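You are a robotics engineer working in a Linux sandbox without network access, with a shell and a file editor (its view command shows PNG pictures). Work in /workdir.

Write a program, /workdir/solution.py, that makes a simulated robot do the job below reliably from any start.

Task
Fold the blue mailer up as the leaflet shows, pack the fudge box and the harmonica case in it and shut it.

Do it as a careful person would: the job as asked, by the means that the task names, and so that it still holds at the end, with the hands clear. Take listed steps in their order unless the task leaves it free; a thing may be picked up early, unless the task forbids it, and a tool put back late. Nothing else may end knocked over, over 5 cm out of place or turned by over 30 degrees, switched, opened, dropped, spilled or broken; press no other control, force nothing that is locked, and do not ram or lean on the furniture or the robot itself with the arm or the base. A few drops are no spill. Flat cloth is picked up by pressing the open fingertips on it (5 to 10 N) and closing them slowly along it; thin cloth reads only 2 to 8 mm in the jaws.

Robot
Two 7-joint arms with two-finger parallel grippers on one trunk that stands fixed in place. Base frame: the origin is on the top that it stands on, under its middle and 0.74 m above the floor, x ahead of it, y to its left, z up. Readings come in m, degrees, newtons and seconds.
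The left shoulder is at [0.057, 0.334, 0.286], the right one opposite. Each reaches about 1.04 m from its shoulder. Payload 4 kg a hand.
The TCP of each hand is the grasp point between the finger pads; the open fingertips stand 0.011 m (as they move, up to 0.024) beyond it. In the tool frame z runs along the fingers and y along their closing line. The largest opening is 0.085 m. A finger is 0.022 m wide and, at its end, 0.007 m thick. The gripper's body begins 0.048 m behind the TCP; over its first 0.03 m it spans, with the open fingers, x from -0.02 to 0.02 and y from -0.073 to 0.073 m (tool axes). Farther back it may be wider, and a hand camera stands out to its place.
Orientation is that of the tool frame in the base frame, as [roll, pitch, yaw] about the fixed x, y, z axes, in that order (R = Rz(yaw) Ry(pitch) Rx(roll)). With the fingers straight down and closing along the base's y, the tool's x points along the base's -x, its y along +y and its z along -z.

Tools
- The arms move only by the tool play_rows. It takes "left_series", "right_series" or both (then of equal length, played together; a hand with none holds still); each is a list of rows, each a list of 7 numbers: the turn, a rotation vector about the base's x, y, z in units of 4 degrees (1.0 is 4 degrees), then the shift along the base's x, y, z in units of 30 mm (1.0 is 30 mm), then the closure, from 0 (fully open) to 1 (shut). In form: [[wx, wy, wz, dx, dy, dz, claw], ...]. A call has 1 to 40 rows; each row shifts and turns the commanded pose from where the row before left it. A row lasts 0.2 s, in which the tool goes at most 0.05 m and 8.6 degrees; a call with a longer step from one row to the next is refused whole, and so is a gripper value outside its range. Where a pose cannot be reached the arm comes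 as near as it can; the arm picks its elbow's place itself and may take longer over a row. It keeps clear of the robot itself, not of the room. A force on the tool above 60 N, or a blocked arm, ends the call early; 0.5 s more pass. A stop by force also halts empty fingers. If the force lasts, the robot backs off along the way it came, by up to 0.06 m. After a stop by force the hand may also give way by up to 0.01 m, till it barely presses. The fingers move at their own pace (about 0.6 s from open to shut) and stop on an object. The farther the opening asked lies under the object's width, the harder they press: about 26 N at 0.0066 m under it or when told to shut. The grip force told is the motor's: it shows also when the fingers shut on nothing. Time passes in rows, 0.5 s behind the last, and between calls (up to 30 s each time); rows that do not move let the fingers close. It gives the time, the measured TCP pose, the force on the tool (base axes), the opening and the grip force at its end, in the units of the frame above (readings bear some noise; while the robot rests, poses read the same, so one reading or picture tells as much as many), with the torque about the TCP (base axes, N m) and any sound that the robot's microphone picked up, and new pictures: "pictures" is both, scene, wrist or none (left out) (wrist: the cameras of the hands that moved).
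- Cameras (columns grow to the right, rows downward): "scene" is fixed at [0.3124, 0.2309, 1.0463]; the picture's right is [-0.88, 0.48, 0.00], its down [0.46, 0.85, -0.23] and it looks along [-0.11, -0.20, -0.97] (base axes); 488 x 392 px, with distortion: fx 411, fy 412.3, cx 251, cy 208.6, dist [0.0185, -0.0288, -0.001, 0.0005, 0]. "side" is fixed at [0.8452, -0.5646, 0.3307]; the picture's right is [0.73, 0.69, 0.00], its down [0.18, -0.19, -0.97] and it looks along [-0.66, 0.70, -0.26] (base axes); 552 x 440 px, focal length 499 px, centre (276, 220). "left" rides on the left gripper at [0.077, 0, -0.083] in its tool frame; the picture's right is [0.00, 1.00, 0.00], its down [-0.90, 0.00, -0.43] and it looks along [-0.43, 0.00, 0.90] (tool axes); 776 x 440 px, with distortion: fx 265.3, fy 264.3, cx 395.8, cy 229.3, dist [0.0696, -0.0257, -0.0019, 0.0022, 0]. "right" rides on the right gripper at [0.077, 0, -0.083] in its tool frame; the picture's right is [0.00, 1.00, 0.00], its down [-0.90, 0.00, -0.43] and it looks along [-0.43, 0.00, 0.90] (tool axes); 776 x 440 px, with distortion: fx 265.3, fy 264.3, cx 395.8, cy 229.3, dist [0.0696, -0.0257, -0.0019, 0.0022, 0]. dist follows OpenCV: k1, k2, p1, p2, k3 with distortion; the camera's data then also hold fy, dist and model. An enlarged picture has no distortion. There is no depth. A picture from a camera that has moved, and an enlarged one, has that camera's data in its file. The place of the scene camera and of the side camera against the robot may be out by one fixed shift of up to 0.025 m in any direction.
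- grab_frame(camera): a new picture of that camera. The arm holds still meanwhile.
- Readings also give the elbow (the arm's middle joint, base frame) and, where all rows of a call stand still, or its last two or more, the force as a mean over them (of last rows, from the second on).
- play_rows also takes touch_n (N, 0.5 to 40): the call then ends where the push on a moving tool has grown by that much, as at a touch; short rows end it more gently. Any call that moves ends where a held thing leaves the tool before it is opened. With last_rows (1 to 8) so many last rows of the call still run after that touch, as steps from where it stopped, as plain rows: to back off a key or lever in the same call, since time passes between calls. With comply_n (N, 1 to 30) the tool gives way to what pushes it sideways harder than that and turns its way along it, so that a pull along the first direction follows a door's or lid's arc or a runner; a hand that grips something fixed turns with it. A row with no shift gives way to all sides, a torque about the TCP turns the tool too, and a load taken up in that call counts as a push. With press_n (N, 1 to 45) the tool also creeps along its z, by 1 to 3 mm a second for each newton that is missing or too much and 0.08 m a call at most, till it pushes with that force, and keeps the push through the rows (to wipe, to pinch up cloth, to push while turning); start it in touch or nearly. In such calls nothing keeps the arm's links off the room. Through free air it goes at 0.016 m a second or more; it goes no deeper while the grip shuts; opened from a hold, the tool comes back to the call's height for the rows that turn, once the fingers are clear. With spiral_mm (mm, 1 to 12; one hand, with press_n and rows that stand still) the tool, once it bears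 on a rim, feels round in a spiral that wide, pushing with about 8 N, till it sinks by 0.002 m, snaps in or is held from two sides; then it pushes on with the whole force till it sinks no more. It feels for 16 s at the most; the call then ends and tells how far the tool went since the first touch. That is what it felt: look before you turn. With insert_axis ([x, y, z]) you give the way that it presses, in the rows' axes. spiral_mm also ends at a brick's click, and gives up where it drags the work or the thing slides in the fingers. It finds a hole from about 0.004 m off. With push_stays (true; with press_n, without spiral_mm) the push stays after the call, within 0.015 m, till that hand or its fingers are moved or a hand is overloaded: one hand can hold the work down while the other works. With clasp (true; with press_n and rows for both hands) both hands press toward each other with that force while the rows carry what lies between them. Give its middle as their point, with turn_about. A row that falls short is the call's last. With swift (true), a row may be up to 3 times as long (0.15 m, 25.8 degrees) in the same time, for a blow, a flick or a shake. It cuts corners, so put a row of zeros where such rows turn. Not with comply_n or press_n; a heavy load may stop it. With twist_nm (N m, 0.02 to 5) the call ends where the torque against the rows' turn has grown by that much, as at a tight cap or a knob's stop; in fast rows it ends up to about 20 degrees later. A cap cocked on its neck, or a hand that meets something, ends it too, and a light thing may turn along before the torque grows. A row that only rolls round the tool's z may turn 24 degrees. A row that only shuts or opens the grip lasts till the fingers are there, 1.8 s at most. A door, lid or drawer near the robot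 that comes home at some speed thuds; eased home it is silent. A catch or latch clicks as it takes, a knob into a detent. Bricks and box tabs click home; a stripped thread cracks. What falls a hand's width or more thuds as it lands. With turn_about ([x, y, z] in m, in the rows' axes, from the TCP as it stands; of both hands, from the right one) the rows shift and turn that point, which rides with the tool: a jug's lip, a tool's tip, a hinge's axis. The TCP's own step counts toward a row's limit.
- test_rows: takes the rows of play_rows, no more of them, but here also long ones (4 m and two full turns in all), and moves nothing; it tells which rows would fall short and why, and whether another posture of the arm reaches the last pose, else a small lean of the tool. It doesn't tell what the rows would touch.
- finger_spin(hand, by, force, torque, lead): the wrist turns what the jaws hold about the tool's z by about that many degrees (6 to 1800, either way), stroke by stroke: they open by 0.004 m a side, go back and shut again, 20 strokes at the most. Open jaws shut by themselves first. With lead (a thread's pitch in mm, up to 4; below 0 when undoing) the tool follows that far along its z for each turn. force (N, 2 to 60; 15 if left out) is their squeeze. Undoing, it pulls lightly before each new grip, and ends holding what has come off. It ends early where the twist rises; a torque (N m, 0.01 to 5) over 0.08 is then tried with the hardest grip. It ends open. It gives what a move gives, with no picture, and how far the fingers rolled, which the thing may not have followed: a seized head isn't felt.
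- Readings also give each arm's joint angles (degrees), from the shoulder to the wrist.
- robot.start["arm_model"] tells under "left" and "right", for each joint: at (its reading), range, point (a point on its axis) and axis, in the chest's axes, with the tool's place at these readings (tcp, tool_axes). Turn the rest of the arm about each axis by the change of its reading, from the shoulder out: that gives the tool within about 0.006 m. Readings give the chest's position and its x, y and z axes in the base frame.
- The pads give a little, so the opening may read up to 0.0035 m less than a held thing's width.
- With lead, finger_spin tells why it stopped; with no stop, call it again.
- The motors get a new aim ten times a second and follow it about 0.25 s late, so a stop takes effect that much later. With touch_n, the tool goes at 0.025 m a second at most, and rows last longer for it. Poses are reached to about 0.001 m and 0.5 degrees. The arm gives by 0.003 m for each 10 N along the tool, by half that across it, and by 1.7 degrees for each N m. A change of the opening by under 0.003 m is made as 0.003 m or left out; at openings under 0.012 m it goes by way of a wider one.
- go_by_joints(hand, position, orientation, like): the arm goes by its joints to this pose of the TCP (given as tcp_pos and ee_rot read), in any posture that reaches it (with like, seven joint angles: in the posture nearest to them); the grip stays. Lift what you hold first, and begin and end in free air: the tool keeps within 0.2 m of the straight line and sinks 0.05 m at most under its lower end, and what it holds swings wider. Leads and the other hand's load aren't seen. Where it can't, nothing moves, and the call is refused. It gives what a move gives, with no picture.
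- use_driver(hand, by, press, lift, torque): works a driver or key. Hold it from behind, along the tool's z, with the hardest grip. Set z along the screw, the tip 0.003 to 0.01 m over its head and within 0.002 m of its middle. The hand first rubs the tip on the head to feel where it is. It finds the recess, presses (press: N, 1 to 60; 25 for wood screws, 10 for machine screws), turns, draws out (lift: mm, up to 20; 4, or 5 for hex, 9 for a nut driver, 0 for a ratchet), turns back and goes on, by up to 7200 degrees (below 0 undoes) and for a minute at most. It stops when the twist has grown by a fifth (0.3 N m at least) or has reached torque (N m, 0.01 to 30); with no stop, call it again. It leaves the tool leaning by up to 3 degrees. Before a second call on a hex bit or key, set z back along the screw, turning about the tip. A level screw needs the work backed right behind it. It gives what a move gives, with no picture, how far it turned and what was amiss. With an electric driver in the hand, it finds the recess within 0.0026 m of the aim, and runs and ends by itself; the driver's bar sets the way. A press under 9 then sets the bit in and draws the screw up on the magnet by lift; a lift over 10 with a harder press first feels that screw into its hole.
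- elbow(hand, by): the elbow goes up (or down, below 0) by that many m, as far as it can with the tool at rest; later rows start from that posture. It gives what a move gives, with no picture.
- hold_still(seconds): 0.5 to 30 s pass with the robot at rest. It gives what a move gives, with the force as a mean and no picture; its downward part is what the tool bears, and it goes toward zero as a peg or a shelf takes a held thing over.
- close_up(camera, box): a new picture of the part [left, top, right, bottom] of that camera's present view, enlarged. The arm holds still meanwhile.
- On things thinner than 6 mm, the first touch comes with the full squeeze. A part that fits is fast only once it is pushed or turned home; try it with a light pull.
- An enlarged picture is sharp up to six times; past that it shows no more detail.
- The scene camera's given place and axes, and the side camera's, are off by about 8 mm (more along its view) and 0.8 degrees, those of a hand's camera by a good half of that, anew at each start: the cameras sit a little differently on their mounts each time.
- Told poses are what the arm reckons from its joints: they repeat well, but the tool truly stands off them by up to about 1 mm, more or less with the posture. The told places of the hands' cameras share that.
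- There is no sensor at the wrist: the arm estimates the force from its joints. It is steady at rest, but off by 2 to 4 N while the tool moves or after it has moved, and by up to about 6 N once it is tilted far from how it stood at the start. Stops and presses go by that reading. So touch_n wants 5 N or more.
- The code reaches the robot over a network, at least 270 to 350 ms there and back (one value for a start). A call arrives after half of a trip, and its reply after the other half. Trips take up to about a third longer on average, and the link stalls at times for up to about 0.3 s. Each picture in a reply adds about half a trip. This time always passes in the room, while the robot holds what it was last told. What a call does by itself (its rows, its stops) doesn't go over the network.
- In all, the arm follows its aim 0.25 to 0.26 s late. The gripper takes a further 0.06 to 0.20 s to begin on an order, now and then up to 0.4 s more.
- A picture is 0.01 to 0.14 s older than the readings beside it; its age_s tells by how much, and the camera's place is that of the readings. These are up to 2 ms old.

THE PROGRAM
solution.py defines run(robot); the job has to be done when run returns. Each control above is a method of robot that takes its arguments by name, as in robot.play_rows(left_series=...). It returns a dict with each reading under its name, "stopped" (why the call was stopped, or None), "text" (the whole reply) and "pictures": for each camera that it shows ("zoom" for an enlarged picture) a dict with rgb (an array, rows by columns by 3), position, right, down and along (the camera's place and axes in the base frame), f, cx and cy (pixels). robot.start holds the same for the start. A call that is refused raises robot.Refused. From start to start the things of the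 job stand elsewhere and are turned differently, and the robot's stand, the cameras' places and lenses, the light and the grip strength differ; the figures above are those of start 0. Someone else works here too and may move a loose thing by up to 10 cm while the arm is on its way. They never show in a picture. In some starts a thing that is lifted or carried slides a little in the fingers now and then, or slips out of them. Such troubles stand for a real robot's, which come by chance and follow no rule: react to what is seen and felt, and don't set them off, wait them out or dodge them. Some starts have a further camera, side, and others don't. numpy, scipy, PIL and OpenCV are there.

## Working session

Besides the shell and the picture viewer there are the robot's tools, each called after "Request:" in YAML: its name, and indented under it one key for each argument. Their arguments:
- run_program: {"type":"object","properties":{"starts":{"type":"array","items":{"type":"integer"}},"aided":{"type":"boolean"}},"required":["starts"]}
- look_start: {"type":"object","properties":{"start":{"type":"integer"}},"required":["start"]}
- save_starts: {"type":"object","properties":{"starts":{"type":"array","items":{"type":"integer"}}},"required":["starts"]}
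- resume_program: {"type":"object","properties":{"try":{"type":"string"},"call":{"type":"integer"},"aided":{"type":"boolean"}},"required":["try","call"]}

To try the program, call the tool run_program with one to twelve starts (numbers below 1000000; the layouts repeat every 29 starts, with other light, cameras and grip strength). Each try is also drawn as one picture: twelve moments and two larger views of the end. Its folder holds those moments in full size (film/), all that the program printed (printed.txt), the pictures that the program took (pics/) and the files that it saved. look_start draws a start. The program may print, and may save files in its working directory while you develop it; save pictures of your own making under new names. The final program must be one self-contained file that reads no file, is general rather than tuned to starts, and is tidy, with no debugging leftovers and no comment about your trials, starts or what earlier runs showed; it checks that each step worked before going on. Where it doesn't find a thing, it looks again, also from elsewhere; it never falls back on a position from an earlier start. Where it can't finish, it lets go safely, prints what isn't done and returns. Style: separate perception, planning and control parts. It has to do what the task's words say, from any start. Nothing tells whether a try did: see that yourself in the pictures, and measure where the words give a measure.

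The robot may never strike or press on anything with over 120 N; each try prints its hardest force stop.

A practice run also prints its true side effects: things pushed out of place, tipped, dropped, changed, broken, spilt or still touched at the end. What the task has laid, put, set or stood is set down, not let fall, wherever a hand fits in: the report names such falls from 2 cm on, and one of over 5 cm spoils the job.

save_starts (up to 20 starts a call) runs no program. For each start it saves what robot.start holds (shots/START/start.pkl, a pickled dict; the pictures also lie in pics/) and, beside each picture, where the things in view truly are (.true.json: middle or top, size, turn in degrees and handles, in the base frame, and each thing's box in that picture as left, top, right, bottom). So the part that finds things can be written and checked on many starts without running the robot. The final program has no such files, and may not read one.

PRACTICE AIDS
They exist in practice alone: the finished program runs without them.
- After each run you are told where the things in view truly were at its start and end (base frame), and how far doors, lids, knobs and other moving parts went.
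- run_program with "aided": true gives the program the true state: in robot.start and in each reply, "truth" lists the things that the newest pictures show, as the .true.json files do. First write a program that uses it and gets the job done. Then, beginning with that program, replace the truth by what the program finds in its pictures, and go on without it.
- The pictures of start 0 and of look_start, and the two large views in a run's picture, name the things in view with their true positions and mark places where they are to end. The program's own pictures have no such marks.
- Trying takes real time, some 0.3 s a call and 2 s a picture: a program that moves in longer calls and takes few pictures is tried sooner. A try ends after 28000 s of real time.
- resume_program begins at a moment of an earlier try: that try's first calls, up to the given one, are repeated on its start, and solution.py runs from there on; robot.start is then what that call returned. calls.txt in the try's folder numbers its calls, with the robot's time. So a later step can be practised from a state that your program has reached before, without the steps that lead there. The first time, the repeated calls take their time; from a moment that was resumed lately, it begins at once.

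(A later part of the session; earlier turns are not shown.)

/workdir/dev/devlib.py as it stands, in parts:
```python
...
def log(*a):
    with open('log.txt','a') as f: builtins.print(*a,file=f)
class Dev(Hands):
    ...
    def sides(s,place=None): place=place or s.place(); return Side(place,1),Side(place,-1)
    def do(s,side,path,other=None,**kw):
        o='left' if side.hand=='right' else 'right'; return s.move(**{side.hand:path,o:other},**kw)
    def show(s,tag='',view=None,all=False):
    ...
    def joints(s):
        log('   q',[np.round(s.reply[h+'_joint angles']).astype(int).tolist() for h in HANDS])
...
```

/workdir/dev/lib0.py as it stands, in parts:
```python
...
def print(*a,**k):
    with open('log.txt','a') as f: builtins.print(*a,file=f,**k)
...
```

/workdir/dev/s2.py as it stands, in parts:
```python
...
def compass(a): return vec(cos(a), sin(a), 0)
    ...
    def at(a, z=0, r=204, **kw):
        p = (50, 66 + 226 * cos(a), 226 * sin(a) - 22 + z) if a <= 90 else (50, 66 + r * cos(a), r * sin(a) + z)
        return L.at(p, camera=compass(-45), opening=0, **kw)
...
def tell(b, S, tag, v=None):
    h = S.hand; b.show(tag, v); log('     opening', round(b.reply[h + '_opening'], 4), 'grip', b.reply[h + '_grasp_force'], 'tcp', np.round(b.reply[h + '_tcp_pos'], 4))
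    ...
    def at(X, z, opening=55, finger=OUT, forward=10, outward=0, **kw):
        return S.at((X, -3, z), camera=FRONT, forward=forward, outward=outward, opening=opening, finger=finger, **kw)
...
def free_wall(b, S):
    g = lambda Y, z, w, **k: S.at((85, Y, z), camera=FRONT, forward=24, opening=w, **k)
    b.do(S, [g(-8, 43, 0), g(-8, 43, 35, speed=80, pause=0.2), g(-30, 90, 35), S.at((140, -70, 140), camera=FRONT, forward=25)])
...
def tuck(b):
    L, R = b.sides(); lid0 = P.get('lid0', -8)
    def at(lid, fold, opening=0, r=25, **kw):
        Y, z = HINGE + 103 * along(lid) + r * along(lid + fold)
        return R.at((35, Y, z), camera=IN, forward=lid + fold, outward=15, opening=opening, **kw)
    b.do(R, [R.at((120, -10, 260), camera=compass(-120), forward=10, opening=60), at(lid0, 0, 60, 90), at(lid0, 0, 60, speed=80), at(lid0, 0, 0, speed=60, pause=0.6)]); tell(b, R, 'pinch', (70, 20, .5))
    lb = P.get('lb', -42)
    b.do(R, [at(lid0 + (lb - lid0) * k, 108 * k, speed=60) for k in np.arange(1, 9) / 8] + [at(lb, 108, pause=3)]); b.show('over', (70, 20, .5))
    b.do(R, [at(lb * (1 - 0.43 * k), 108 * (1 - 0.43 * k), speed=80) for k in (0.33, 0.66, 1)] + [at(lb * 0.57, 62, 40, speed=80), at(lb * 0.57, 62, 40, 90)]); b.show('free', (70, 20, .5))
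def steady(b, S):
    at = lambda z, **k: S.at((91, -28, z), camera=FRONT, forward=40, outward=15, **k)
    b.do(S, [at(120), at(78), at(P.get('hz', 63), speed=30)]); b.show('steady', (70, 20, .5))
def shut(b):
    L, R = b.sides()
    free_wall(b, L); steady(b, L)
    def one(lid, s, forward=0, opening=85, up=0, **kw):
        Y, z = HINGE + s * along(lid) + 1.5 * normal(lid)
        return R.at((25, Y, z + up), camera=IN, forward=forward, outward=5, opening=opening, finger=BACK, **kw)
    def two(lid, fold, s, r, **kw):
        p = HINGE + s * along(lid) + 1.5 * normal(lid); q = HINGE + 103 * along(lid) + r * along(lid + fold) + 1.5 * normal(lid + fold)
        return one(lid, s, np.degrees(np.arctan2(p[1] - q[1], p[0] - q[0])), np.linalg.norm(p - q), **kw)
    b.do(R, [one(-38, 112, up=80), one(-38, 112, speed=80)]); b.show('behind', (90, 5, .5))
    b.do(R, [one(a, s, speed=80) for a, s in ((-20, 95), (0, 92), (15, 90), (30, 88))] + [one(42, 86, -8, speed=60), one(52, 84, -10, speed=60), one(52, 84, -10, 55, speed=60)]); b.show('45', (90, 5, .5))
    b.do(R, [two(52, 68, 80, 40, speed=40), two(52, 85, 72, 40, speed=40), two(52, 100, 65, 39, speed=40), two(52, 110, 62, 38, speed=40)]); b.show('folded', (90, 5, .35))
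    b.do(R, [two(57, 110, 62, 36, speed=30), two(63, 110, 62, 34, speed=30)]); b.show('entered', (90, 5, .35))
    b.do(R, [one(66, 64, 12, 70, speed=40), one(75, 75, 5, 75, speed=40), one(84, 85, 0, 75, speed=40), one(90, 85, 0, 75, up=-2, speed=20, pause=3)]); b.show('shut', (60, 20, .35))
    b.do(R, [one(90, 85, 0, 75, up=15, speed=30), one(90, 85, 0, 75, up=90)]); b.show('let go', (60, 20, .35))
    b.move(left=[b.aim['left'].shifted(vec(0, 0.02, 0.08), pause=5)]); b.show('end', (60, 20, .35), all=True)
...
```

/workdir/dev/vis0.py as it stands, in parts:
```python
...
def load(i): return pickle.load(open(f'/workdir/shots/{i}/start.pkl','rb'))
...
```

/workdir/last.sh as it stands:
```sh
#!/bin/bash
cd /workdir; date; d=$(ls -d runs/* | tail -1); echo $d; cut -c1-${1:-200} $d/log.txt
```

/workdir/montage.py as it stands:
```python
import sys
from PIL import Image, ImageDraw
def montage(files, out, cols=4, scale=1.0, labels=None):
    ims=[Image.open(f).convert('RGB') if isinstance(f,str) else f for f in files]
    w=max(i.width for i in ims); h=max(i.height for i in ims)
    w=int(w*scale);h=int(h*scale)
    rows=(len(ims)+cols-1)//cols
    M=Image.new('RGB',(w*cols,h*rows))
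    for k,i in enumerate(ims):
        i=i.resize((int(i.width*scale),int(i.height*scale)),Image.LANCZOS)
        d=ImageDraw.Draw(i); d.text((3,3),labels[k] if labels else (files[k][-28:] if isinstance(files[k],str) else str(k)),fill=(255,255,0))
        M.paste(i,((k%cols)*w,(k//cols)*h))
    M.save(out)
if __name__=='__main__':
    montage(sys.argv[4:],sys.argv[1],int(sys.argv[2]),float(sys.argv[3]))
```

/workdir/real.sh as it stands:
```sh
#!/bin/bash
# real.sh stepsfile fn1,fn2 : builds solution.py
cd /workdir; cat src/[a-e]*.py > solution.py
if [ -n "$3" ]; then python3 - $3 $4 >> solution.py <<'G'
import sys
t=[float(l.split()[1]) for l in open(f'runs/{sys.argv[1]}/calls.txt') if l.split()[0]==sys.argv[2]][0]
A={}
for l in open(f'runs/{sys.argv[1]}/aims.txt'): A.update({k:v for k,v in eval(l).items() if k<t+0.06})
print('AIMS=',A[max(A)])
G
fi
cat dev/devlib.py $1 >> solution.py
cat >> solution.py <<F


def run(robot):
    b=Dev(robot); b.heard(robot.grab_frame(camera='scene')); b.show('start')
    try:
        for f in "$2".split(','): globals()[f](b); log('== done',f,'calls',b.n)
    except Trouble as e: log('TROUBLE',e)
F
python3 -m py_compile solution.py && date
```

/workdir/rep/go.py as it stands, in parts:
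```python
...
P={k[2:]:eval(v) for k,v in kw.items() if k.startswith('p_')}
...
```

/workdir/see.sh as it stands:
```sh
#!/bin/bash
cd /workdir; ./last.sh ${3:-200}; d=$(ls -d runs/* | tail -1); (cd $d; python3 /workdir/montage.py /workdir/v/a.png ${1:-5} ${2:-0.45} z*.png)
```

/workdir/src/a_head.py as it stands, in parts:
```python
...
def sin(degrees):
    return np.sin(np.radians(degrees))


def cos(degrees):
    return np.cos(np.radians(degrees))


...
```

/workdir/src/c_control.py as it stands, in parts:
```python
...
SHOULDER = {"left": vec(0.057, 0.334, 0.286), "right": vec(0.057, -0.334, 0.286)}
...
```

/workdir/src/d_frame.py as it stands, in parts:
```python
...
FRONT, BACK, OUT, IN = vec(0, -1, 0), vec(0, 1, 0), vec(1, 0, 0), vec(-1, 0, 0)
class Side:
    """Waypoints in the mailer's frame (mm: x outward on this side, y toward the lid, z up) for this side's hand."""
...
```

View /workdir/v/a.png

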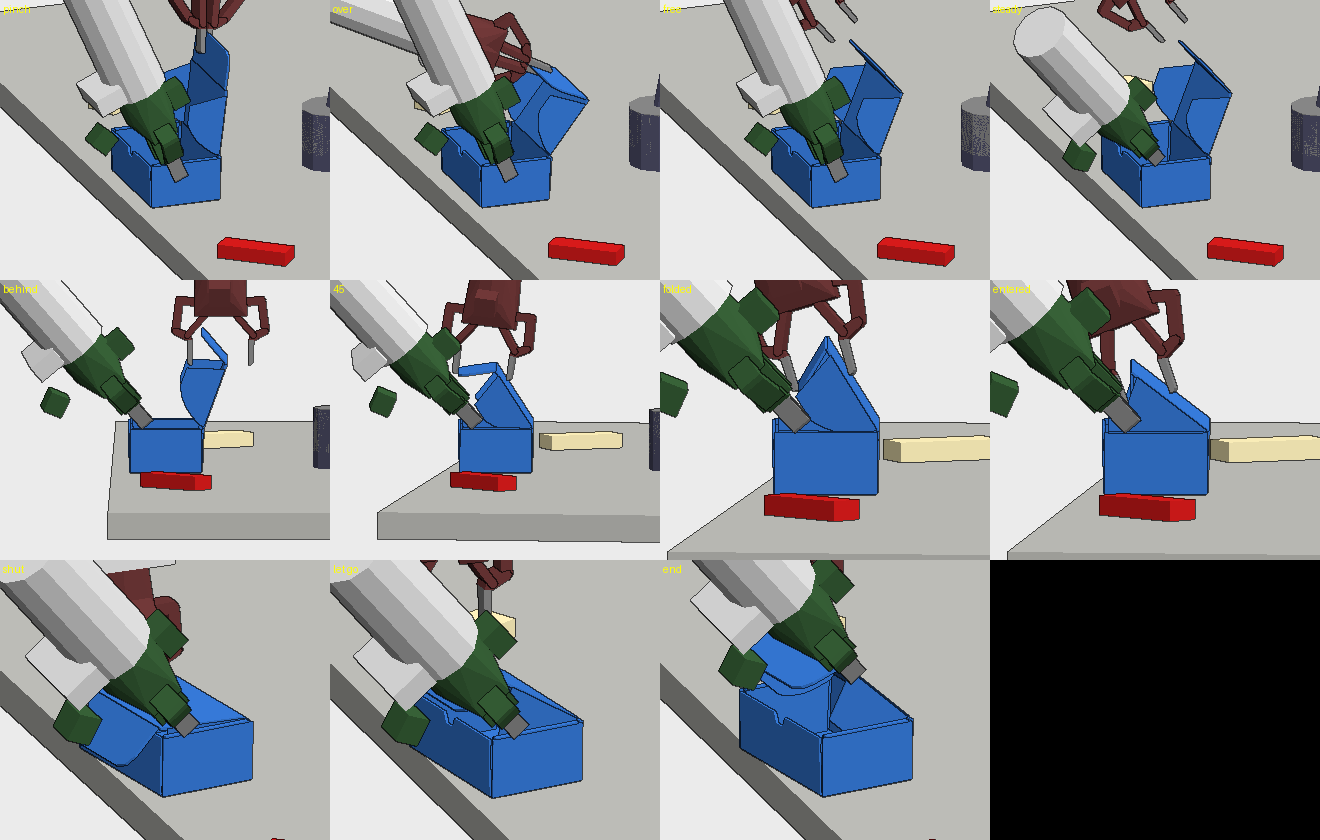

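```bash
cd /workdir && python3 - <<'E'
s=open('dev/s2.py').read()
s=s.replace("S.at((91, -28, z), camera=FRONT, forward=40, outward=15, **k)","S.at((92, 8, z), camera=compass(P.get('hc', -30)), forward=30, outward=20, **k)")
s=s.replace("P.get('hz', 63)","P.get('hz', 60)")
s=s.replace("return R.at((25, Y, z + up), camera=IN, forward=forward, outward=5,","return R.at((15, Y, z + up), camera=IN, forward=forward, outward=5,")
open('dev/s2.py','w').write(s)
E
python3 rep/go.py dev/s2.py fn=tuck load=k6 save=k7 >/dev/null; python3 rep/go.py dev/s2.py fn=shut load=k7 cols=3
```

```text
steady t=67 M=268,10,2/90/0  l[-1,4,22] r[0,0,0]
       l:pad->ROW=91 l:pad+>RIW=80 l:pad+>RWT=20 | !  | 
behind t=70 M=267,10,2/90/0  l[-1,3,19] r[0,0,0]
       l:pad+>RWT=20 | !  | 
45 t=74 M=270,9,2/91/0 BW=90 lid=51 tuck=59 l[0,0,20] r[-1,2,3]
       l:pad+>RWT=19 r:pad->lid=4 | !  | 
folded t=76 M=267,8,1/91/0 BW=87 lid=57 tuck=102 l[-4,0,18] r[3,-4,3]
       r:pad->lid=7 l:pad+>RWT=18 r:pad+>tuck=5 | ! hand-hand=0 | 
entered t=78 M=267,8,2/90/0 lid=66 l[-4,0,17] r[2,-6,4]
       r:pad->lid=9 r:pad+>tuck=6 l:pad+>RWT=17 | ! hand-hand=9 | 
shut t=84 M=271,8,2/92/0 lid=94 tuck=83 l[-2,0,17] r[0,0,0]
       r:pad->lid=23 r:pad+>tuck=5 l:pad+>RWT=16 | ! hand-hand=0 | 
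let go t=85 M=271,8,2/92/0  l[-1,1,16] r[0,0,0]
       l:pad+>RWT=15 | ! hand-hand=2 | 
end t=92 M=271,8,2/92/0 BW=88 FW=88 LBE=90 LFE=90 LIW=90 LLW=95 LOW=90 LWT=90 lid=94 RBE=90 RFE=90 RIW=90 RLW=95 ROW=90 RWT=90 tuck=83 l[0,0,0] r[0,0,0]
       l:pad+>RWT=14 | ! hand-hand=0 | 
wall 7s
```

View /workdir/v/a.png

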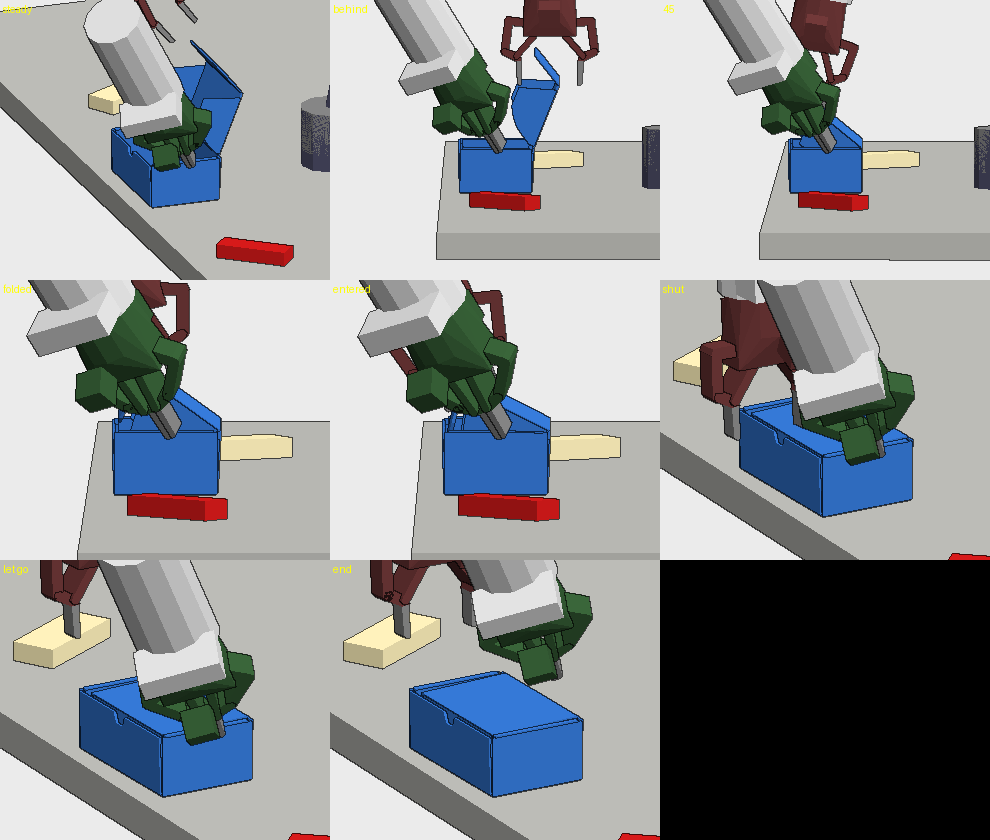

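```bash
cd /workdir && cat dev/vis0.py && python3 - <<'E'
import json,numpy as np,glob
def truth(n):
    T={}
    for f in glob.glob(f'shots/{n}/pics/*.true.json'):
        t=json.load(open(f)); t=t['things'] if isinstance(t,dict) else t
        for x in t: T[x['name']]=x
    return T
print(truth(12)['fudge box']); print([k for k in truth(12)])
for n in range(29):
    T=truth(n); m=T['blue mailer']; s=f"{n:2d} M {m['centre'][0]:.3f} {m['centre'][1]:6.3f} {m['yaw']:4.0f} "
    for k,sg in (('fudge box',-1),('harmonica case',1)):
        if k not in T: s+=' | missing'; continue
        c=np.array(T[k]['centre'][:2]); y=T[k]['yaw']; d=c-(0.057,0.334*sg); far=np.linalg.norm(c-(0.057,-0.334*sg)); r=np.linalg.norm(d)
        u=np.array([np.cos(np.radians(y)),np.sin(np.radians(y))]); u*=np.sign(u@d)
        lean=next((a for a in range(0,70) if np.linalg.norm(np.r_[d+u*0.30*np.sin(np.radians(a)),0.015+0.30*np.cos(np.radians(a))-0.286])>0.255),99)
        s+=f" | {c[0]:.3f} {c[1]:6.3f} {y%180:4.0f} near {r:.2f} far {far:.2f} lean {lean:2d}"
    print(s)
E
```

```text
import numpy as np, cv2, pickle, json
from PIL import Image
def project(cam,P):
    P=np.asarray(P,float); d=P-np.asarray(cam['position']); z=d@np.asarray(cam['along']); x=d@np.asarray(cam['right'])/z; y=d@np.asarray(cam['down'])/z
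    if 'dist' in cam:
        k1,k2,p1,p2,k3=cam['dist']; r2=np.minimum(x*x+y*y,4); f=1+k1*r2+k2*r2**2+k3*r2**3
        x,y=x*f+2*p1*x*y+p2*(r2+2*x*x), y*f+p1*(r2+2*y*y)+2*p2*x*y
    return np.stack([cam['cx']+cam['f']*x,cam['cy']+cam.get('fy',cam['f'])*y],-1)
def ortho(cam,x0,x1,y0,y1,res,z=0):
    X,Y=np.meshgrid(np.arange(x0,x1,res),np.arange(y0,y1,res),indexing='ij')
    uv=project(cam,np.stack([X,Y,np.full_like(X,z)],-1)).astype(np.float32)
    return cv2.remap(cam['rgb'],uv[...,0],uv[...,1],cv2.INTER_LINEAR)
def load(i): return pickle.load(open(f'/workdir/shots/{i}/start.pkl','rb'))
def truth(i): return {x['name']:x for x in json.load(open(f'/workdir/shots/{i}/pics/000_scene.true.json'))['things']}
{'name': 'fudge box', 'centre': [0.185, -0.355, 0.011], 'size': [0.115, 0.05, 0.021], 'yaw': 39.0, 'tilt': 0, 'foot_top_z': [0.0, 0.021], 'box': [-13, -35, 23, 37]}
['blue mailer', 'fudge box', 'blue mailer inside', 'harmonica case', 'blue mailer left front ear', 'blue mailer right front ear', 'blue mailer left inner wall', 'blue mailer left wall top', 'blue mailer right inner wall', 'blue mailer right wall top', 'blue mailer right outer wall', 'blue mailer front wall', 'blue mailer left outer wall', 'blue mailer right back ear', 'blue mailer left back ear']
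 0 M 0.236  0.010   57  | 0.219 -0.310  156 near 0.16 far 0.66 lean 20 | 0.257  0.391  127 near 0.21 far 0.75 lean 18
 1 M 0.200  0.124   95  | 0.138 -0.212  159 near 0.15 far 0.55 lean 37 | 0.255  0.435   45 near 0.22 far 0.79 lean  7
 2 M 0.226  0.034  107  | 0.174 -0.298   90 near 0.12 far 0.64 lean 39 | 0.246  0.406   87 near 0.20 far 0.76 lean 19
 3 M 0.205 -0.025  116  | 0.170 -0.403   65 near 0.13 far 0.75 lean 42 | 0.196  0.250  167 near 0.16 far 0.60 lean 19
 4 M 0.162  0.117  116  | 0.123 -0.216   25 near 0.14 far 0.55 lean 27 | 0.204  0.455   43 near 0.19 far 0.80 lean 13
 5 M 0.211 -0.019  114  | 0.257 -0.307   29 near 0.20 far 0.67 lean 11 | 0.288  0.268    4 near 0.24 far 0.64 lean  3
 6 M 0.166  0.154   88  | 0.069 -0.172  146 near 0.16 far 0.51 lean 27 | 0.257  0.479  123 near 0.25 far 0.84 lean  9
 7 M 0.237  0.097  119  | 0.227 -0.320  112 near 0.17 far 0.68 lean 29 | 0.208  0.441  164 near 0.19 far 0.79 lean 19
 8 M 0.260  0.055  119  | 0.211 -0.350   91 near 0.15 far 0.70 lean 38 | 0.283  0.412   75 near 0.24 far 0.78 lean  5
 9 M 0.223  0.097   97  | 0.072 -0.207  148 near 0.13 far 0.54 lean 35 | 0.255  0.404   96 near 0.21 far 0.76 lean 21
10 M 0.257  0.104   83  | 0.096 -0.209   55 near 0.13 far 0.54 lean 26 | 0.180  0.355    0 near 0.12 far 0.70 lean 26
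11 M 0.164  0.186   82  | 0.012 -0.136  157 near 0.20 far 0.47 lean 15 | 0.202  0.479  138 near 0.21 far 0.83 lean 29
12 M 0.217 -0.021   88  | 0.185 -0.355   39 near 0.13 far 0.70 lean 30 | 0.286  0.326  147 near 0.23 far 0.70 lean  6
13 M 0.177  0.138   81  | 0.066 -0.151  115 near 0.18 far 0.49 lean 15 | 0.210  0.475  119 near 0.21 far 0.82 lean 21
14 M 0.260 -0.041   75  | 0.268 -0.342  117 near 0.21 far 0.71 lean 14 | 0.229  0.325  113 near 0.17 far 0.68 lean 26
15 M 0.167 -0.111   81  | 0.181 -0.385  165 near 0.13 far 0.73 lean 24 | 0.008  0.172   94 near 0.17 far 0.51 lean 18
16 M 0.155  0.077  102  | 0.198 -0.301   87 near 0.14 far 0.65 lean 35 | 0.219  0.339   25 near 0.16 far 0.69 lean 19
17 M 0.214 -0.032  101  | 0.225 -0.379   51 near 0.17 far 0.73 lean 26 | 0.254  0.284   42 near 0.20 far 0.65 lean 15
18 M 0.207  0.123   93  | 0.040 -0.151  178 near 0.18 far 0.49 lean 31 | 0.220  0.429  171 near 0.19 far 0.78 lean 16
19 M 0.242  0.064   95  | 0.004 -0.212   74 near 0.13 far 0.55 lean 28 | 0.236  0.364    4 near 0.18 far 0.72 lean 15
20 M 0.240 -0.023  116  | 0.219 -0.389   14 near 0.17 far 0.74 lean 19 | 0.191  0.364  167 near 0.14 far 0.71 lean 25
21 M 0.109  0.151   88  | 0.102 -0.195  158 near 0.15 far 0.53 lean 41 | 0.004  0.445   23 near 0.12 far 0.78 lean 45
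22 M 0.262 -0.090  105  | 0.247 -0.449  115 near 0.22 far 0.81 lean  8 | 0.114  0.152   96 near 0.19 far 0.49 lean 13
23 M 0.239  0.071   63  | 0.180 -0.206  165 near 0.18 far 0.55 lean 23 | 0.285  0.414   97 near 0.24 far 0.78 lean  8
24 M 0.218 -0.027  125  | 0.258 -0.375  173 near 0.21 far 0.74 lean 10 | 0.317  0.238   88 near 0.28 far 0.63 lean  0
25 M 0.210 -0.049   82  | 0.206 -0.410   46 near 0.17 far 0.76 lean 30 | 0.080  0.219   40 near 0.12 far 0.55 lean 36
26 M 0.213 -0.065   96  | 0.195 -0.400   70 near 0.15 far 0.75 lean 39 | 0.257  0.363    6 near 0.20 far 0.73 lean 10
27 M 0.239  0.013  128  | 0.271 -0.320   84 near 0.21 far 0.69 lean 21 | 0.277  0.397   91 near 0.23 far 0.76 lean 13
28 M 0.238  0.068   70  | 0.256 -0.297  102 near 0.20 far 0.66 lean 30 | 0.165  0.432  134 near 0.15 far 0.77 lean 42
```

```bash
cd /workdir && python3 - <<'E'
s=open('dev/s2.py').read()
s=s.replace("return R.at((15, Y, z + up), camera=IN, forward=forward, outward=5,","return R.at((28, Y, z + up), camera=IN, forward=forward, outward=12,")
s=s.replace("    free_wall(b, L); steady(b, L)\n","    steady(b, L)\n")
s=s.replace("at(lb * 0.57, 62, 40, 90)]); b.show('free', (70, 20, .5))","at(lb * 0.57, 62, 40, 90), R.at((170, -40, 240), camera=FRONT, forward=15, opening=40)]); b.show('free', (70, 20, .5)); free_wall(b, L)")
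s+='''
def pack(b, S, name, width, level):
    it = b.truth[name]; c = np.array(it['centre'][:2]); d = c - SHOULDER[S.hand][:2]; yaw = it['yaw']
    if compass(yaw)[:2] @ d < 0: yaw += 180
    u = compass(yaw)[:2]
    lean = next(a for a in range(0, 70) if np.linalg.norm(np.r_[d + u * 0.30 * sin(a), 0.30 * cos(a) - 0.271]) > 0.262)
    log('lean', lean, 'yaw', yaw)
    def at(place, z, lean, w, **kw): return Side(place, 1).at((0, 0, z), camera=OUT, outward=lean, opening=w, **kw)
    here, spot = (*c, yaw), (0.268, 0.01 + 0.17 * (1 if S.hand == 'left' else -1), 0); z = 3 + 11 * sin(lean)
    b.do(S, [at(here, 130, lean, width + 22), at(here, 40, lean, width + 22), at(here, z, lean, width + 22, speed=60), at(here, z, lean, width - 6, speed=60, pause=0.6)]); tell(b, S, 'grip'); b.joints()
    b.do(S, [at(here, z + 50, lean, width - 6, speed=80)], carrying=True); tell(b, S, 'lift')
    b.do(S, [at(spot, z + 50, lean, width - 6, speed=100), at(spot, z + 8, lean, width - 6, speed=80), at(spot, z + 0.5, lean, width - 6, speed=30)], carrying=True)
    b.do(S, [at(spot, z + 0.5, lean, width + 14, speed=60), at(spot, 12, 0, width + 14), at(spot, 12, 0, width - 6, speed=60, pause=0.6)]); tell(b, S, 'regrip', (70, 20, .5))
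    Q = b.sides()[S.hand == 'right']
    box = lambda z, w=width - 6, Y=-2, **kw: Q.at((0, Y, z), camera=IN, opening=w, **kw)
    b.do(S, [at(spot, 115, 0, width - 6, speed=100), Q.at((110, -25, 115), camera=compass(-120), opening=width - 6, speed=100), box(115, Y=-20, speed=100), box(80, Y=-6, speed=80)], carrying=True); b.show('above', (90, 5, .5))
    b.do(S, [box(level + 8, speed=60), box(level, speed=30)], carrying=True); tell(b, S, 'in', (90, 5, .5))
    b.do(S, [box(level, width + 4, speed=40, pause=0.4)]); b.show('open'); log(b.truth[name])
    b.do(S, [box(80, width + 4, Y=-6, speed=80), box(120, width + 4, Y=-30), Q.at((170, -60, 170), camera=FRONT, opening=width + 4)]); b.show('out', (20, 60, .45)); log(b.truth[name])
def fudge(b): pack(b, b.sides()[1], 'fudge box', 50, 24)
def harm(b): pack(b, b.sides()[0], 'harmonica case', 36, 37)
'''
open('dev/s2.py','w').write(s)
E
python3 rep/go.py dev/s2.py fn=erect save=k5i 'pose=(0.27,0.01,90)' 'fudge=(0.185,-0.355,39)' 'harm=(0.286,0.326,147)' > /dev/null;  python3 rep/go.py dev/s2.py fn=wings,tuck load=k5i save=k7 | tail -3; python3 rep/go.py dev/s2.py fn=fudge,harm,shut load=k7 cols=5 | cut -c1-220
```

```text
free t=63 M=269,10,2/90/0 lid=-19 tuck=60 l[-4,0,8] r[0,0,0]
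       r:heel+>tuck=11 r:pad+>tuck=23 r:heel->tuck=10 r:pad->tuck=26 l:pad->ROW=38 l:pad+>RIW=34 | ! hand-hand=18 | 
wall 16s
lean 32 yaw 39.00000000000001
grip t=70 M=268,10,2/90/0  l[0,0,0] r[0,0,-1]
       r:pad+>fudge box=22 r:pad->fudge box=22 | !  | 
     opening 0.0499 grip 19.68365555179871 tcp [ 0.1942 -0.3476  0.0271]
   q [[3, 35, -31, 99, 4, 72, -34], [4, 43, -19, 139, 37, 38, -20]]
lift t=72 M=268,10,2/90/0  l[0,0,0] r[0,0,-1]
       r:pad+>fudge box=21 r:pad->fudge box=21 | !  | 
     opening 0.0499 grip 19.695035344101367 tcp [ 0.1942 -0.3476  0.0771]
regrip t=79 M=268,10,2/90/0  l[0,0,0] r[0,0,-1]
       r:pad+>fudge box=59 r:pad->fudge box=56 | !  | 
     opening 0.0499 grip 19.66978426983426 tcp [ 0.268  -0.16    0.0337]
above t=84 M=269,10,2/90/0  l[0,0,0] r[0,0,-1]
       r:pad+>fudge box=21 r:pad->fudge box=21 | !  | 
in t=86 M=269,10,2/90/0  l[0,0,0] r[0,0,-1]
       r:pad+>fudge box=21 r:pad->fudge box=21 | !  | 
     opening 0.0499 grip 19.6762447955509 tcp [0.2705 0.0101 0.0457]
open t=88 M=269,10,2/90/0  l[0,0,0] r[0,0,0]
       r:pad+>fudge box=21 r:pad->fudge box=21 | !  | 
{'name': 'fudge box', 'centre': [np.float64(0.2703685313070358), np.float64(0.011790936859214084), np.float64(0.013593141109049307)], 'yaw': np.float64(90.24033752469418), 'tilt': 0}
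out t=92 M=269,10,2/90/0  l[0,0,0] r[0,0,0]
        | !  | 
{'name': 'fudge box', 'centre': [np.float64(0.27032219482297315), np.float64(0.011795507575081049), np.float64(0.013711164583474555)], 'yaw': np.float64(90.24020826160293), 'tilt': 0}
lean 7 yaw 327.0
grip t=96 M=269,10,2/90/0  l[0,0,-1] r[0,0,0]
       l:pad+>harmonica case=21 l:pad->harmonica case=21 | !  | 
     opening 0.0359 grip 18.883092563381965 tcp [0.2884 0.3244 0.0276]
   q [[-8, 33, -17, 140, 41, 19, -14], [16, 11, -19, 119, 5, 51, -37]]
lift t=98 M=269,10,2/90/0  l[0,0,-1] r[0,0,0]
       l:pad+>harmonica case=19 l:pad->harmonica case=19 | !  | 
     opening 0.0359 grip 18.886392133786003 tcp [0.2884 0.3244 0.0776]
regrip t=104 M=269,10,2/90/0  l[0,0,-1] r[0,0,0]
       l:pad+>harmonica case=49 l:pad->harmonica case=50 | ! left j4=4 | 
     opening 0.0359 grip 18.886825776029845 tcp [0.268  0.18   0.0355]
above t=109 M=269,10,2/90/0  l[0,0,-1] r[0,0,0]
       l:pad+>harmonica case=19 l:pad->harmonica case=19 | ! hand-hand=12 | 
in t=110 M=269,10,2/90/0  l[0,0,-1] r[0,0,0]
       l:pad+>harmonica case=19 l:pad->harmonica case=19 | !  | 
     opening 0.0359 grip 18.90259037878352 tcp [0.2705 0.0101 0.0605]
open t=112 M=269,10,2/90/0  l[0,0,0] r[0,0,0]
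       l:pad+>harmonica case=19 l:pad->harmonica case=19 | !  | 
{'name': 'harmonica case', 'centre': [np.float64(0.2705069467353201), np.float64(0.009765619887935716), np.float64(0.03472550792143095)], 'yaw': np.float64(90.18075232520381), 'tilt': 0}
out t=116 M=268,10,2/90/0  l[0,0,0] r[0,0,0]
        | ! hand-hand=9 | 
{'name': 'harmonica case', 'centre': [np.float64(0.27037008453570166), np.float64(0.009751934341325551), np.float64(0.03472516331434595)], 'yaw': np.float64(90.18211466836063), 'tilt': 0}
steady t=120 M=268,10,2/90/0  l[-1,3,21] r[0,0,0]
       l:pad+>RWT=22 | !  | 
behind t=124 M=267,10,2/91/0  l[-2,0,20] r[0,0,0]
       l:pad+>RWT=20 | !  | 
45 t=128 M=269,9,2/91/0 BW=89 lid=52 tuck=59 l[1,0,20] r[-2,-1,1]
       l:pad+>RWT=18 r:pad->lid=5 | !  | 
folded t=130 M=268,8,1/91/0 BW=87 lid=58 tuck=103 l[-4,2,17] r[4,4,4]
       r:pad->lid=8 l:pad+>RWT=18 r:pad+>tuck=6 | !  | 
entered t=131 M=267,8,2/90/0 lid=66 l[-4,0,16] r[2,-7,3]
       r:pad->lid=9 r:pad+>tuck=6 l:pad+>RWT=16 | !  | 
shut t=137 M=271,8,2/91/0 lid=95 tuck=82 l[-1,2,16] r[0,2,3]
       r:pad->lid=16 r:pad+>tuck=6 l:pad+>RWT=17 | !  | 
let go t=139 M=271,8,2/91/0  l[-2,3,17] r[0,0,0]
       r:pad->lid=3 l:pad+>RWT=16 | !  | 
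end t=146 M=271,8,2/91/0 BW=88 FW=88 LBE=90 LFE=90 LIW=90 LLW=95 LOW=90 LWT=90 lid=95 RBE=90 RFE=91 RIW=90 RLW=95 ROW=90 RWT=90 tuck=82 l[0,0,0] r[0,0,0]
       l:pad+>RWT=16 | !  | 
wall 17s
```

```bash
cd /workdir && ./real.sh dev/s2.py wings,tuck,fudge,harm,shut 043_start12 149
```

```text
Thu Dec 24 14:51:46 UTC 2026
```

Request:
resume_program:
  try: "043_start12"
  call: 149
  aided: true

```text
start 12: the program ran to its end; ended at 489 s after 77 calls; force stops 0; side effects: none; picture: runs/044_start12/film.png
truly, at the start (base frame, m): blue mailer middle [0.217, -0.021, 0.002], turned 88.0 degrees; fudge box middle [0.185, -0.355, 0.011], turned 39.0 degrees; blue mailer inside top [0.213, -0.021, 0.003], turned 88.0 degrees; harmonica case middle [0.286, 0.326, 0.011], turned 147.0 degrees; blue mailer left front ear middle [0.299, -0.132, 0.002], turned to -0.0 degrees (shut 90.0, open 0.0); blue mailer right front ear middle [0.305, 0.085, 0.002], turned to -0.0 degrees (shut 90.0, open 0.0); blue mailer left inner wall middle [0.212, -0.213, 0.002], turned to 0.0 degrees (shut 90.0, open 0.0); blue mailer left wall top middle [0.213, -0.178, 0.002], turned to 0.0 degrees (shut 90.0, open 0.0); blue mailer right inner wall middle [0.223, 0.171, 0.002], turned to 0.0 degrees (shut 90.0, open 0.0); blue mailer right wall top middle [0.222, 0.136, 0.002], turned to 0.0 degrees (shut 90.0, open 0.0); blue mailer right outer wall middle [0.221, 0.1, 0.002], turned to -0.0 degrees (shut 90.0, open 0.0); blue mailer front wall middle [0.303, -0.024, 0.002], turned to 0.0 degrees (shut 90.0, open 0.0); blue mailer left outer wall middle [0.214, -0.142, 0.002], turned to -0.0 degrees (shut 90.0, open 0.0); blue mailer right back ear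 middle [0.135, 0.09, 0.002], turned to 0.0 degrees (shut 90.0, open 0.0); blue mailer left back ear middle [0.129, -0.127, 0.002], turned to 0.0 degrees (shut 90.0, open 0.0)
truly, at the end (base frame, m): blue mailer middle [0.265, 0.007, 0.002], turned 91.0 degrees; blue mailer inside top [0.261, 0.007, 0.003], turned 91.0 degrees; harmonica case middle [0.267, 0.007, 0.035], turned 91.0 degrees; blue mailer tuck flap middle [0.324, 0.008, 0.123], turned to 52.7 degrees (shut 90.0, open 0.0); blue mailer right lid wing middle [0.268, 0.08, 0.08], turned to 99.5 degrees (shut 90.0, open 0.0); blue mailer right wall top middle [0.264, 0.092, 0.067], turned to 88.9 degrees (shut 90.0, open 0.0); blue mailer lid middle [0.254, 0.007, 0.098], turned to 51.5 degrees (shut 90.0, open 0.0); blue mailer left lid wing middle [0.27, -0.066, 0.08], turned to 99.5 degrees (shut 90.0, open 0.0); blue mailer right outer wall middle [0.264, 0.096, 0.034], turned to 89.6 degrees (shut 90.0, open 0.0); blue mailer right inner wall middle [0.264, 0.088, 0.035], turned to 90.5 degrees (shut 90.0, open 0.0); blue mailer left wall top middle [0.267, -0.078, 0.067], turned to 83.3 degrees (shut 90.0, open 0.0); blue mailer right front ear middle [0.294, 0.093, 0.032], turned to 89.5 degrees (shut 90.0, open 0.0); blue mailer right back ear middle [0.235, 0.092, 0.032], turned to 89.5 degrees (shut 90.0, open 0.0); blue mailer front wall middle [0.319, 0.008, 0.034], turned to 90.9 degrees (shut 90.0, open 0.0); blue mailer left front ear middle [0.296, -0.078, 0.032], turned to 89.5 degrees (shut 90.0, open 0.0); blue mailer left inner wall middle [0.267, -0.074, 0.035], turned to 96.0 degrees (shut 90.0, open 0.0)
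truly, parts that move: blue mailer left front ear turns from 90 (shut) to 0 (open) degrees: -0 at the start, -0 to 90.7 on the way, 89.5 at the end; blue mailer right front ear turns from 90 (shut) to 0 (open) degrees: -0 at the start, -0 to 90.1 on the way, 89.5 at the end; blue mailer left inner wall turns from 90 (shut) to 0 (open) degrees: 0 at the start, 0 to 139.4 on the way, 96 at the end; blue mailer left wall top turns from 90 (shut) to 0 (open) degrees: 0 at the start, -3.1 to 86.7 on the way, 83.3 at the end; blue mailer right inner wall turns from 90 (shut) to 0 (open) degrees: 0 at the start, 0 to 138.9 on the way, 90.5 at the end; blue mailer right wall top turns from 90 (shut) to 0 (open) degrees: 0 at the start, -3.1 to 92 on the way, 88.9 at the end; blue mailer right outer wall turns from 90 (shut) to 0 (open) degrees: -0 at the start, -0.1 to 90.4 on the way, 89.6 at the end; blue mailer front wall turns from 90 (shut) to 0 (open) degrees: 0 at the start, 0 to 91.2 on the way, 90.9 at the end
```

```bash
cd /workdir && ./see.sh 6 0.4
```

```text
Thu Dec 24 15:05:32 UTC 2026
runs/044_start12
aims restored
start t=324 M=272,10,2/90/0 LFE=90 LIW=94 LOW=90 LWT=86 RBE=90 RFE=90 RIW=89 ROW=90 RWT=91 l[3,0,0] r[1,2,-2]
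grip wall t=329 M=272,10,2/90/0 FW=89 LBE=90 LIW=95 l[3,0,0] r[-1,2,12]
     opening 0.0096 grip 34.6 tcp [ 0.2893 -0.0749  0.0658]
behind t=333 M=271,10,2/90/0 BW=89 RLW=2 l[2,2,0] r[-1,2,10]
70 t=336 M=273,11,3/89/1 RLW=68 l[0,1,0] r[-1,2,11]
over t=343 M=270,11,3/91/1 lid=-11 RLW=172 l[7,1,0] r[0,2,11]
free t=346 M=271,11,2/91/0 lid=-2 RLW=100 l[2,-1,0] r[0,3,11]
grip wall t=352 M=271,11,2/91/0 RIW=90 l[2,2,10] r[0,3,10]
     opening 0.0096 grip 34.4 tcp [0.2894 0.0955 0.0645]
behind t=360 M=270,10,2/90/0 LLW=2 LWT=84 lid=0 l[1,1,11] r[2,1,-1]
70 t=363 M=272,9,2/91/1 LLW=68 l[1,1,9] r[-1,0,-1]
over t=369 M=268,9,3/89/1 LLW=172 lid=-10 l[1,0,10] r[4,-1,0]
free t=373 M=269,9,2/89/0 LLW=100 lid=-1 l[1,0,10] r[-1,2,-2]
== done wings calls 24
pinch t=380 M=269,9,2/89/0 lid=-7 l[1,0,10] r[1,1,-1]
     opening 0.0033 grip 28.9 tcp [ 0.1914 -0.0307  0.2157]
over t=388 M=267,9,2/89/0 BW=88 lid=-37 TF=106 l[0,-1,9] r[0,2,6]
free t=394 M=268,9,2/89/0 BW=89 lid=-18 l[0,-1,10] r[0,2,-1]
== done tuck calls 31
lean 32 yaw 39.0
grip t=402 M=266,9,2/89/0 RWT=89 TF=59 l[2,-1,0] r[-2,2,-2]
     opening 0.0501 grip 24.1 tcp [ 0.1936 -0.3485  0.0271]
   q [[14, 33, -15, 98, -3, 72, -25], [11, 42, -10, 139, 30, 34, -12]]
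lift t=404 M=266,9,2/89/0  l[2,-1,0] r[0,3,-2]
     opening 0.0501 grip 25.2 tcp [ 0.1929 -0.3485  0.0776]
regrip t=412 M=266,9,2/89/0  l[2,-1,0] r[2,0,-3]
     opening 0.0501 grip 27.6 tcp [ 0.2668 -0.1605  0.0334]
above t=417 M=266,9,2/89/0  l[2,-1,0] r[2,0,-2]
in t=420 M=266,9,2/89/0  l[2,-1,0] r[1,2,-1]
     opening 0.0501 grip 27.3 tcp [0.2667 0.0079 0.0458]
open t=422 M=262,9,2/89/0  l[2,-1,0] r[2,1,1]
{'name': 'fudge box', 'centre': [0.265, 0.011, 0.014], 'size': [0.115, 0.05, 0.021], 'yaw': 89.0, 'tilt': 0, 'foot_top_z': [0.003, 0.024]}
out t=427 M=262,9,2/89/0  l[2,-1,0] r[0,1,-1]
{'name': 'fudge box', 'centre': [0.265, 0.011, 0.014], 'size': [0.115, 0.05, 0.021], 'yaw': 89.0, 'tilt': 0, 'foot_top_z': [0.003, 0.024]}
== done fudge calls 46
lean 7 yaw 327.0
grip t=432 M=262,9,2/89/0  l[1,-1,0] r[0,0,-1]
     opening 0.036 grip 23.8 tcp [0.2881 0.3244 0.0269]
   q [[0, 32, -7, 141, 27, 16, 0], [28, 10, -5, 120, 1, 50, -35]]
lift t=434 M=262,9,2/89/0  l[0,-1,-2] r[0,0,-1]
     opening 0.036 grip 23.5 tcp [0.2877 0.3246 0.0772]
regrip t=440 M=262,9,2/89/0  l[2,0,-1] r[0,0,-1]
     opening 0.036 grip 27.2 tcp [0.2675 0.1799 0.0349]
above t=445 M=262,9,2/89/0  l[-1,-1,0] r[0,0,-1]
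in t=448 M=262,9,2/89/0  l[1,0,-1] r[0,0,-1]
     opening 0.036 grip 26.8 tcp [0.2633 0.0088 0.0601]
open t=450 M=262,9,2/89/0  l[2,-1,1] r[0,0,-1]
{'name': 'harmonica case', 'centre': [0.263, 0.008, 0.035], 'size': [0.11, 0.036, 0.021], 'yaw': 89.0, 'tilt': 0, 'foot_top_z': [0.024, 0.045]}
out t=454 M=262,9,2/89/0  l[1,-2,0] r[0,0,-1]
{'name': 'harmonica case', 'centre': [0.263, 0.008, 0.035], 'size': [0.11, 0.036, 0.021], 'yaw': 89.0, 'tilt': 0, 'foot_top_z': [0.024, 0.045]}
== done harm calls 61
steady t=459 M=262,9,2/89/0  l[3,0,20] r[-1,0,-1]
behind t=463 M=262,9,2/89/0 lid=-20 TF=64 l[2,1,19] r[0,2,0]
45 t=468 M=262,9,2/89/0 lid=49 TF=59 l[1,2,18] r[3,1,0]
folded t=470 M=262,9,2/89/0 lid=52 TF=113 l[2,2,18] r[4,2,1]
entered t=473 M=262,9,2/89/0 lid=59 TF=115 l[1,2,18] r[2,2,4]
shut t=479 M=265,7,2/91/0 FW=91 lid=86 TF=47 l[2,2,15] r[-1,-1,12]
let go t=482 M=265,7,2/91/0 BW=91 lid=52 TF=53 l[2,2,16] r[2,1,-2]
end t=488 M=265,7,2/91/0 FW=91 LFE=90 LLW=100 LWT=83 lid=52 RBE=90 RFE=90 RIW=90 RLW=100 ROW=90 RWT=89 TF=53 l[3,-1,1] r[3,1,-1]
== done shut calls 77
```

View /workdir/v/a.png

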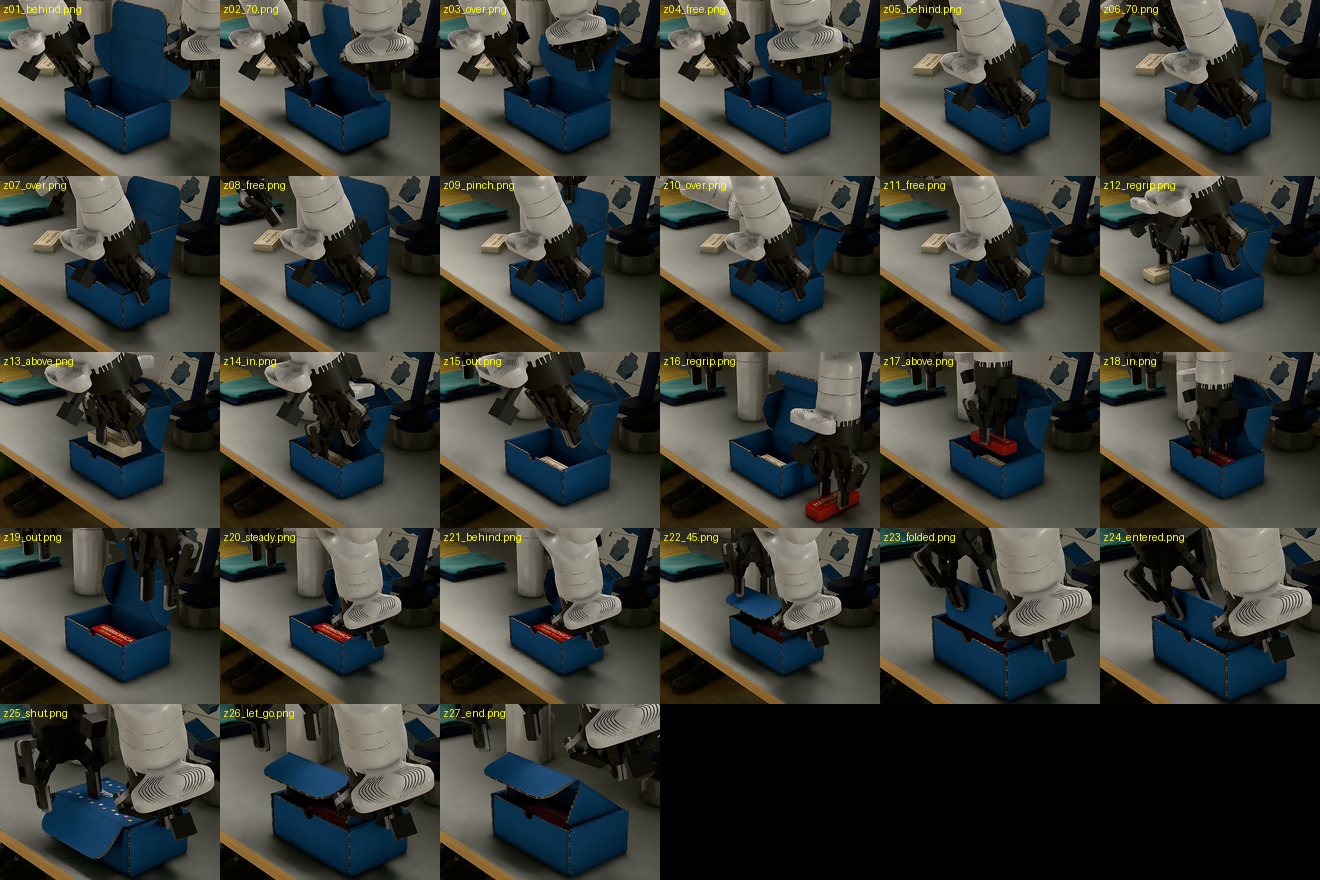

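```bash
cd /workdir && python3 - <<'E'
s=open('dev/s2.py').read()
s=s.replace("b.do(R, [two(57, 110, 62, 36, speed=30), two(63, 110, 62, 34, speed=30)])","b.do(R, [two(57, 109, 62, 34, speed=30), two(63, 107, 63, 28, speed=30), two(71, 103, 66, 21, speed=30)])")
s=s.replace("[one(66, 64, 12, 70, speed=40), one(75, 75, 5, 75, speed=40)","[one(73, 68, 10, 65, speed=40), one(78, 78, 5, 75, speed=40)")
open('dev/s2.py','w').write(s)
E
grep -E " 45[3-9]\." runs/044_start12/calls.txt
```

```text
209 454.4 s play_rows
210 454.7 s close_up
211 458.6 s play_rows
212 458.9 s close_up
```

```bash
cd /workdir && ./real.sh dev/s2.py shut 044_start12 210
```

```text
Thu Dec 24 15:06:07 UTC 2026
```

Request:
resume_program:
  try: "044_start12"
  call: 210
  aided: true

```text
start 12: the program ran to its end; ended at 491 s after 19 calls; force stops 0; side effects: none; picture: runs/045_start12/film.png
truly, at the start (base frame, m): blue mailer middle [0.217, -0.021, 0.002], turned 88.0 degrees; fudge box middle [0.185, -0.355, 0.011], turned 39.0 degrees; blue mailer inside top [0.213, -0.021, 0.003], turned 88.0 degrees; harmonica case middle [0.286, 0.326, 0.011], turned 147.0 degrees; blue mailer left front ear middle [0.299, -0.132, 0.002], turned to -0.0 degrees (shut 90.0, open 0.0); blue mailer right front ear middle [0.305, 0.085, 0.002], turned to -0.0 degrees (shut 90.0, open 0.0); blue mailer left inner wall middle [0.212, -0.213, 0.002], turned to 0.0 degrees (shut 90.0, open 0.0); blue mailer left wall top middle [0.213, -0.178, 0.002], turned to 0.0 degrees (shut 90.0, open 0.0); blue mailer right inner wall middle [0.223, 0.171, 0.002], turned to 0.0 degrees (shut 90.0, open 0.0); blue mailer right wall top middle [0.222, 0.136, 0.002], turned to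 0.0 degrees (shut 90.0, open 0.0); blue mailer right outer wall middle [0.221, 0.1, 0.002], turned to -0.0 degrees (shut 90.0, open 0.0); blue mailer front wall middle [0.303, -0.024, 0.002], turned to 0.0 degrees (shut 90.0, open 0.0); blue mailer left outer wall middle [0.214, -0.142, 0.002], turned to -0.0 degrees (shut 90.0, open 0.0); blue mailer right back ear middle [0.135, 0.09, 0.002], turned to 0.0 degrees (shut 90.0, open 0.0); blue mailer left back ear middle [0.129, -0.127, 0.002], turned to 0.0 degrees (shut 90.0, open 0.0)
truly, at the end (base frame, m): blue mailer middle [0.263, 0.008, 0.002], turned 89.0 degrees; fudge box middle [0.265, 0.01, 0.014], turned 89.0 degrees; blue mailer inside top [0.259, 0.008, 0.003], turned 89.0 degrees; harmonica case middle [0.264, 0.007, 0.035], turned 89.0 degrees; blue mailer right wall top middle [0.264, 0.093, 0.067], turned to 88.9 degrees (shut 90.0, open 0.0); blue mailer right lid wing middle [0.263, 0.081, 0.041], turned to 99.5 degrees (shut 90.0, open 0.0); blue mailer right outer wall middle [0.264, 0.097, 0.034], turned to 89.6 degrees (shut 90.0, open 0.0); blue mailer right inner wall middle [0.264, 0.09, 0.035], turned to 90.5 degrees (shut 90.0, open 0.0); blue mailer lid middle [0.262, 0.008, 0.065], turned to 91.0 degrees (shut 90.0, open 0.0); blue mailer right front ear middle [0.294, 0.093, 0.033], turned to 89.5 degrees (shut 90.0, open 0.0); blue mailer left wall top middle [0.262, -0.077, 0.067], turned to 83.3 degrees (shut 90.0, open 0.0); blue mailer front wall middle [0.317, 0.007, 0.034], turned to 89.3 degrees (shut 90.0, open 0.0); blue mailer tuck flap middle [0.314, 0.008, 0.034], turned to 88.6 degrees (shut 90.0, open 0.0); blue mailer left lid wing middle [0.261, -0.065, 0.041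], turned to 99.5 degrees (shut 90.0, open 0.0); blue mailer left front ear middle [0.292, -0.077, 0.033], turned to 89.5 degrees (shut 90.0, open 0.0); blue mailer left inner wall middle [0.262, -0.073, 0.035], turned to 96.0 degrees (shut 90.0, open 0.0)
truly, parts that move: blue mailer left front ear turns from 90 (shut) to 0 (open) degrees: -0 at the start, -0 to 89.9 on the way, 89.5 at the end; blue mailer right front ear turns from 90 (shut) to 0 (open) degrees: -0 at the start, -0 to 90.1 on the way, 89.5 at the end; blue mailer left inner wall turns from 90 (shut) to 0 (open) degrees: 0 at the start, 0 to 96 on the way, 96 at the end; blue mailer left wall top turns from 90 (shut) to 0 (open) degrees: 0 at the start, 0 to 85.6 on the way, 83.3 at the end; blue mailer right inner wall turns from 90 (shut) to 0 (open) degrees: 0 at the start, 0 to 90.5 on the way, 90.5 at the end; blue mailer right wall top turns from 90 (shut) to 0 (open) degrees: 0 at the start, 0 to 90.8 on the way, 88.9 at the end; blue mailer right outer wall turns from 90 (shut) to 0 (open) degrees: -0 at the start, -0 to 90.4 on the way, 89.6 at the end; blue mailer front wall turns from 90 (shut) to 0 (open) degrees: 0 at the start, 0 to 89.5 on the way, 89.3 at the end
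```

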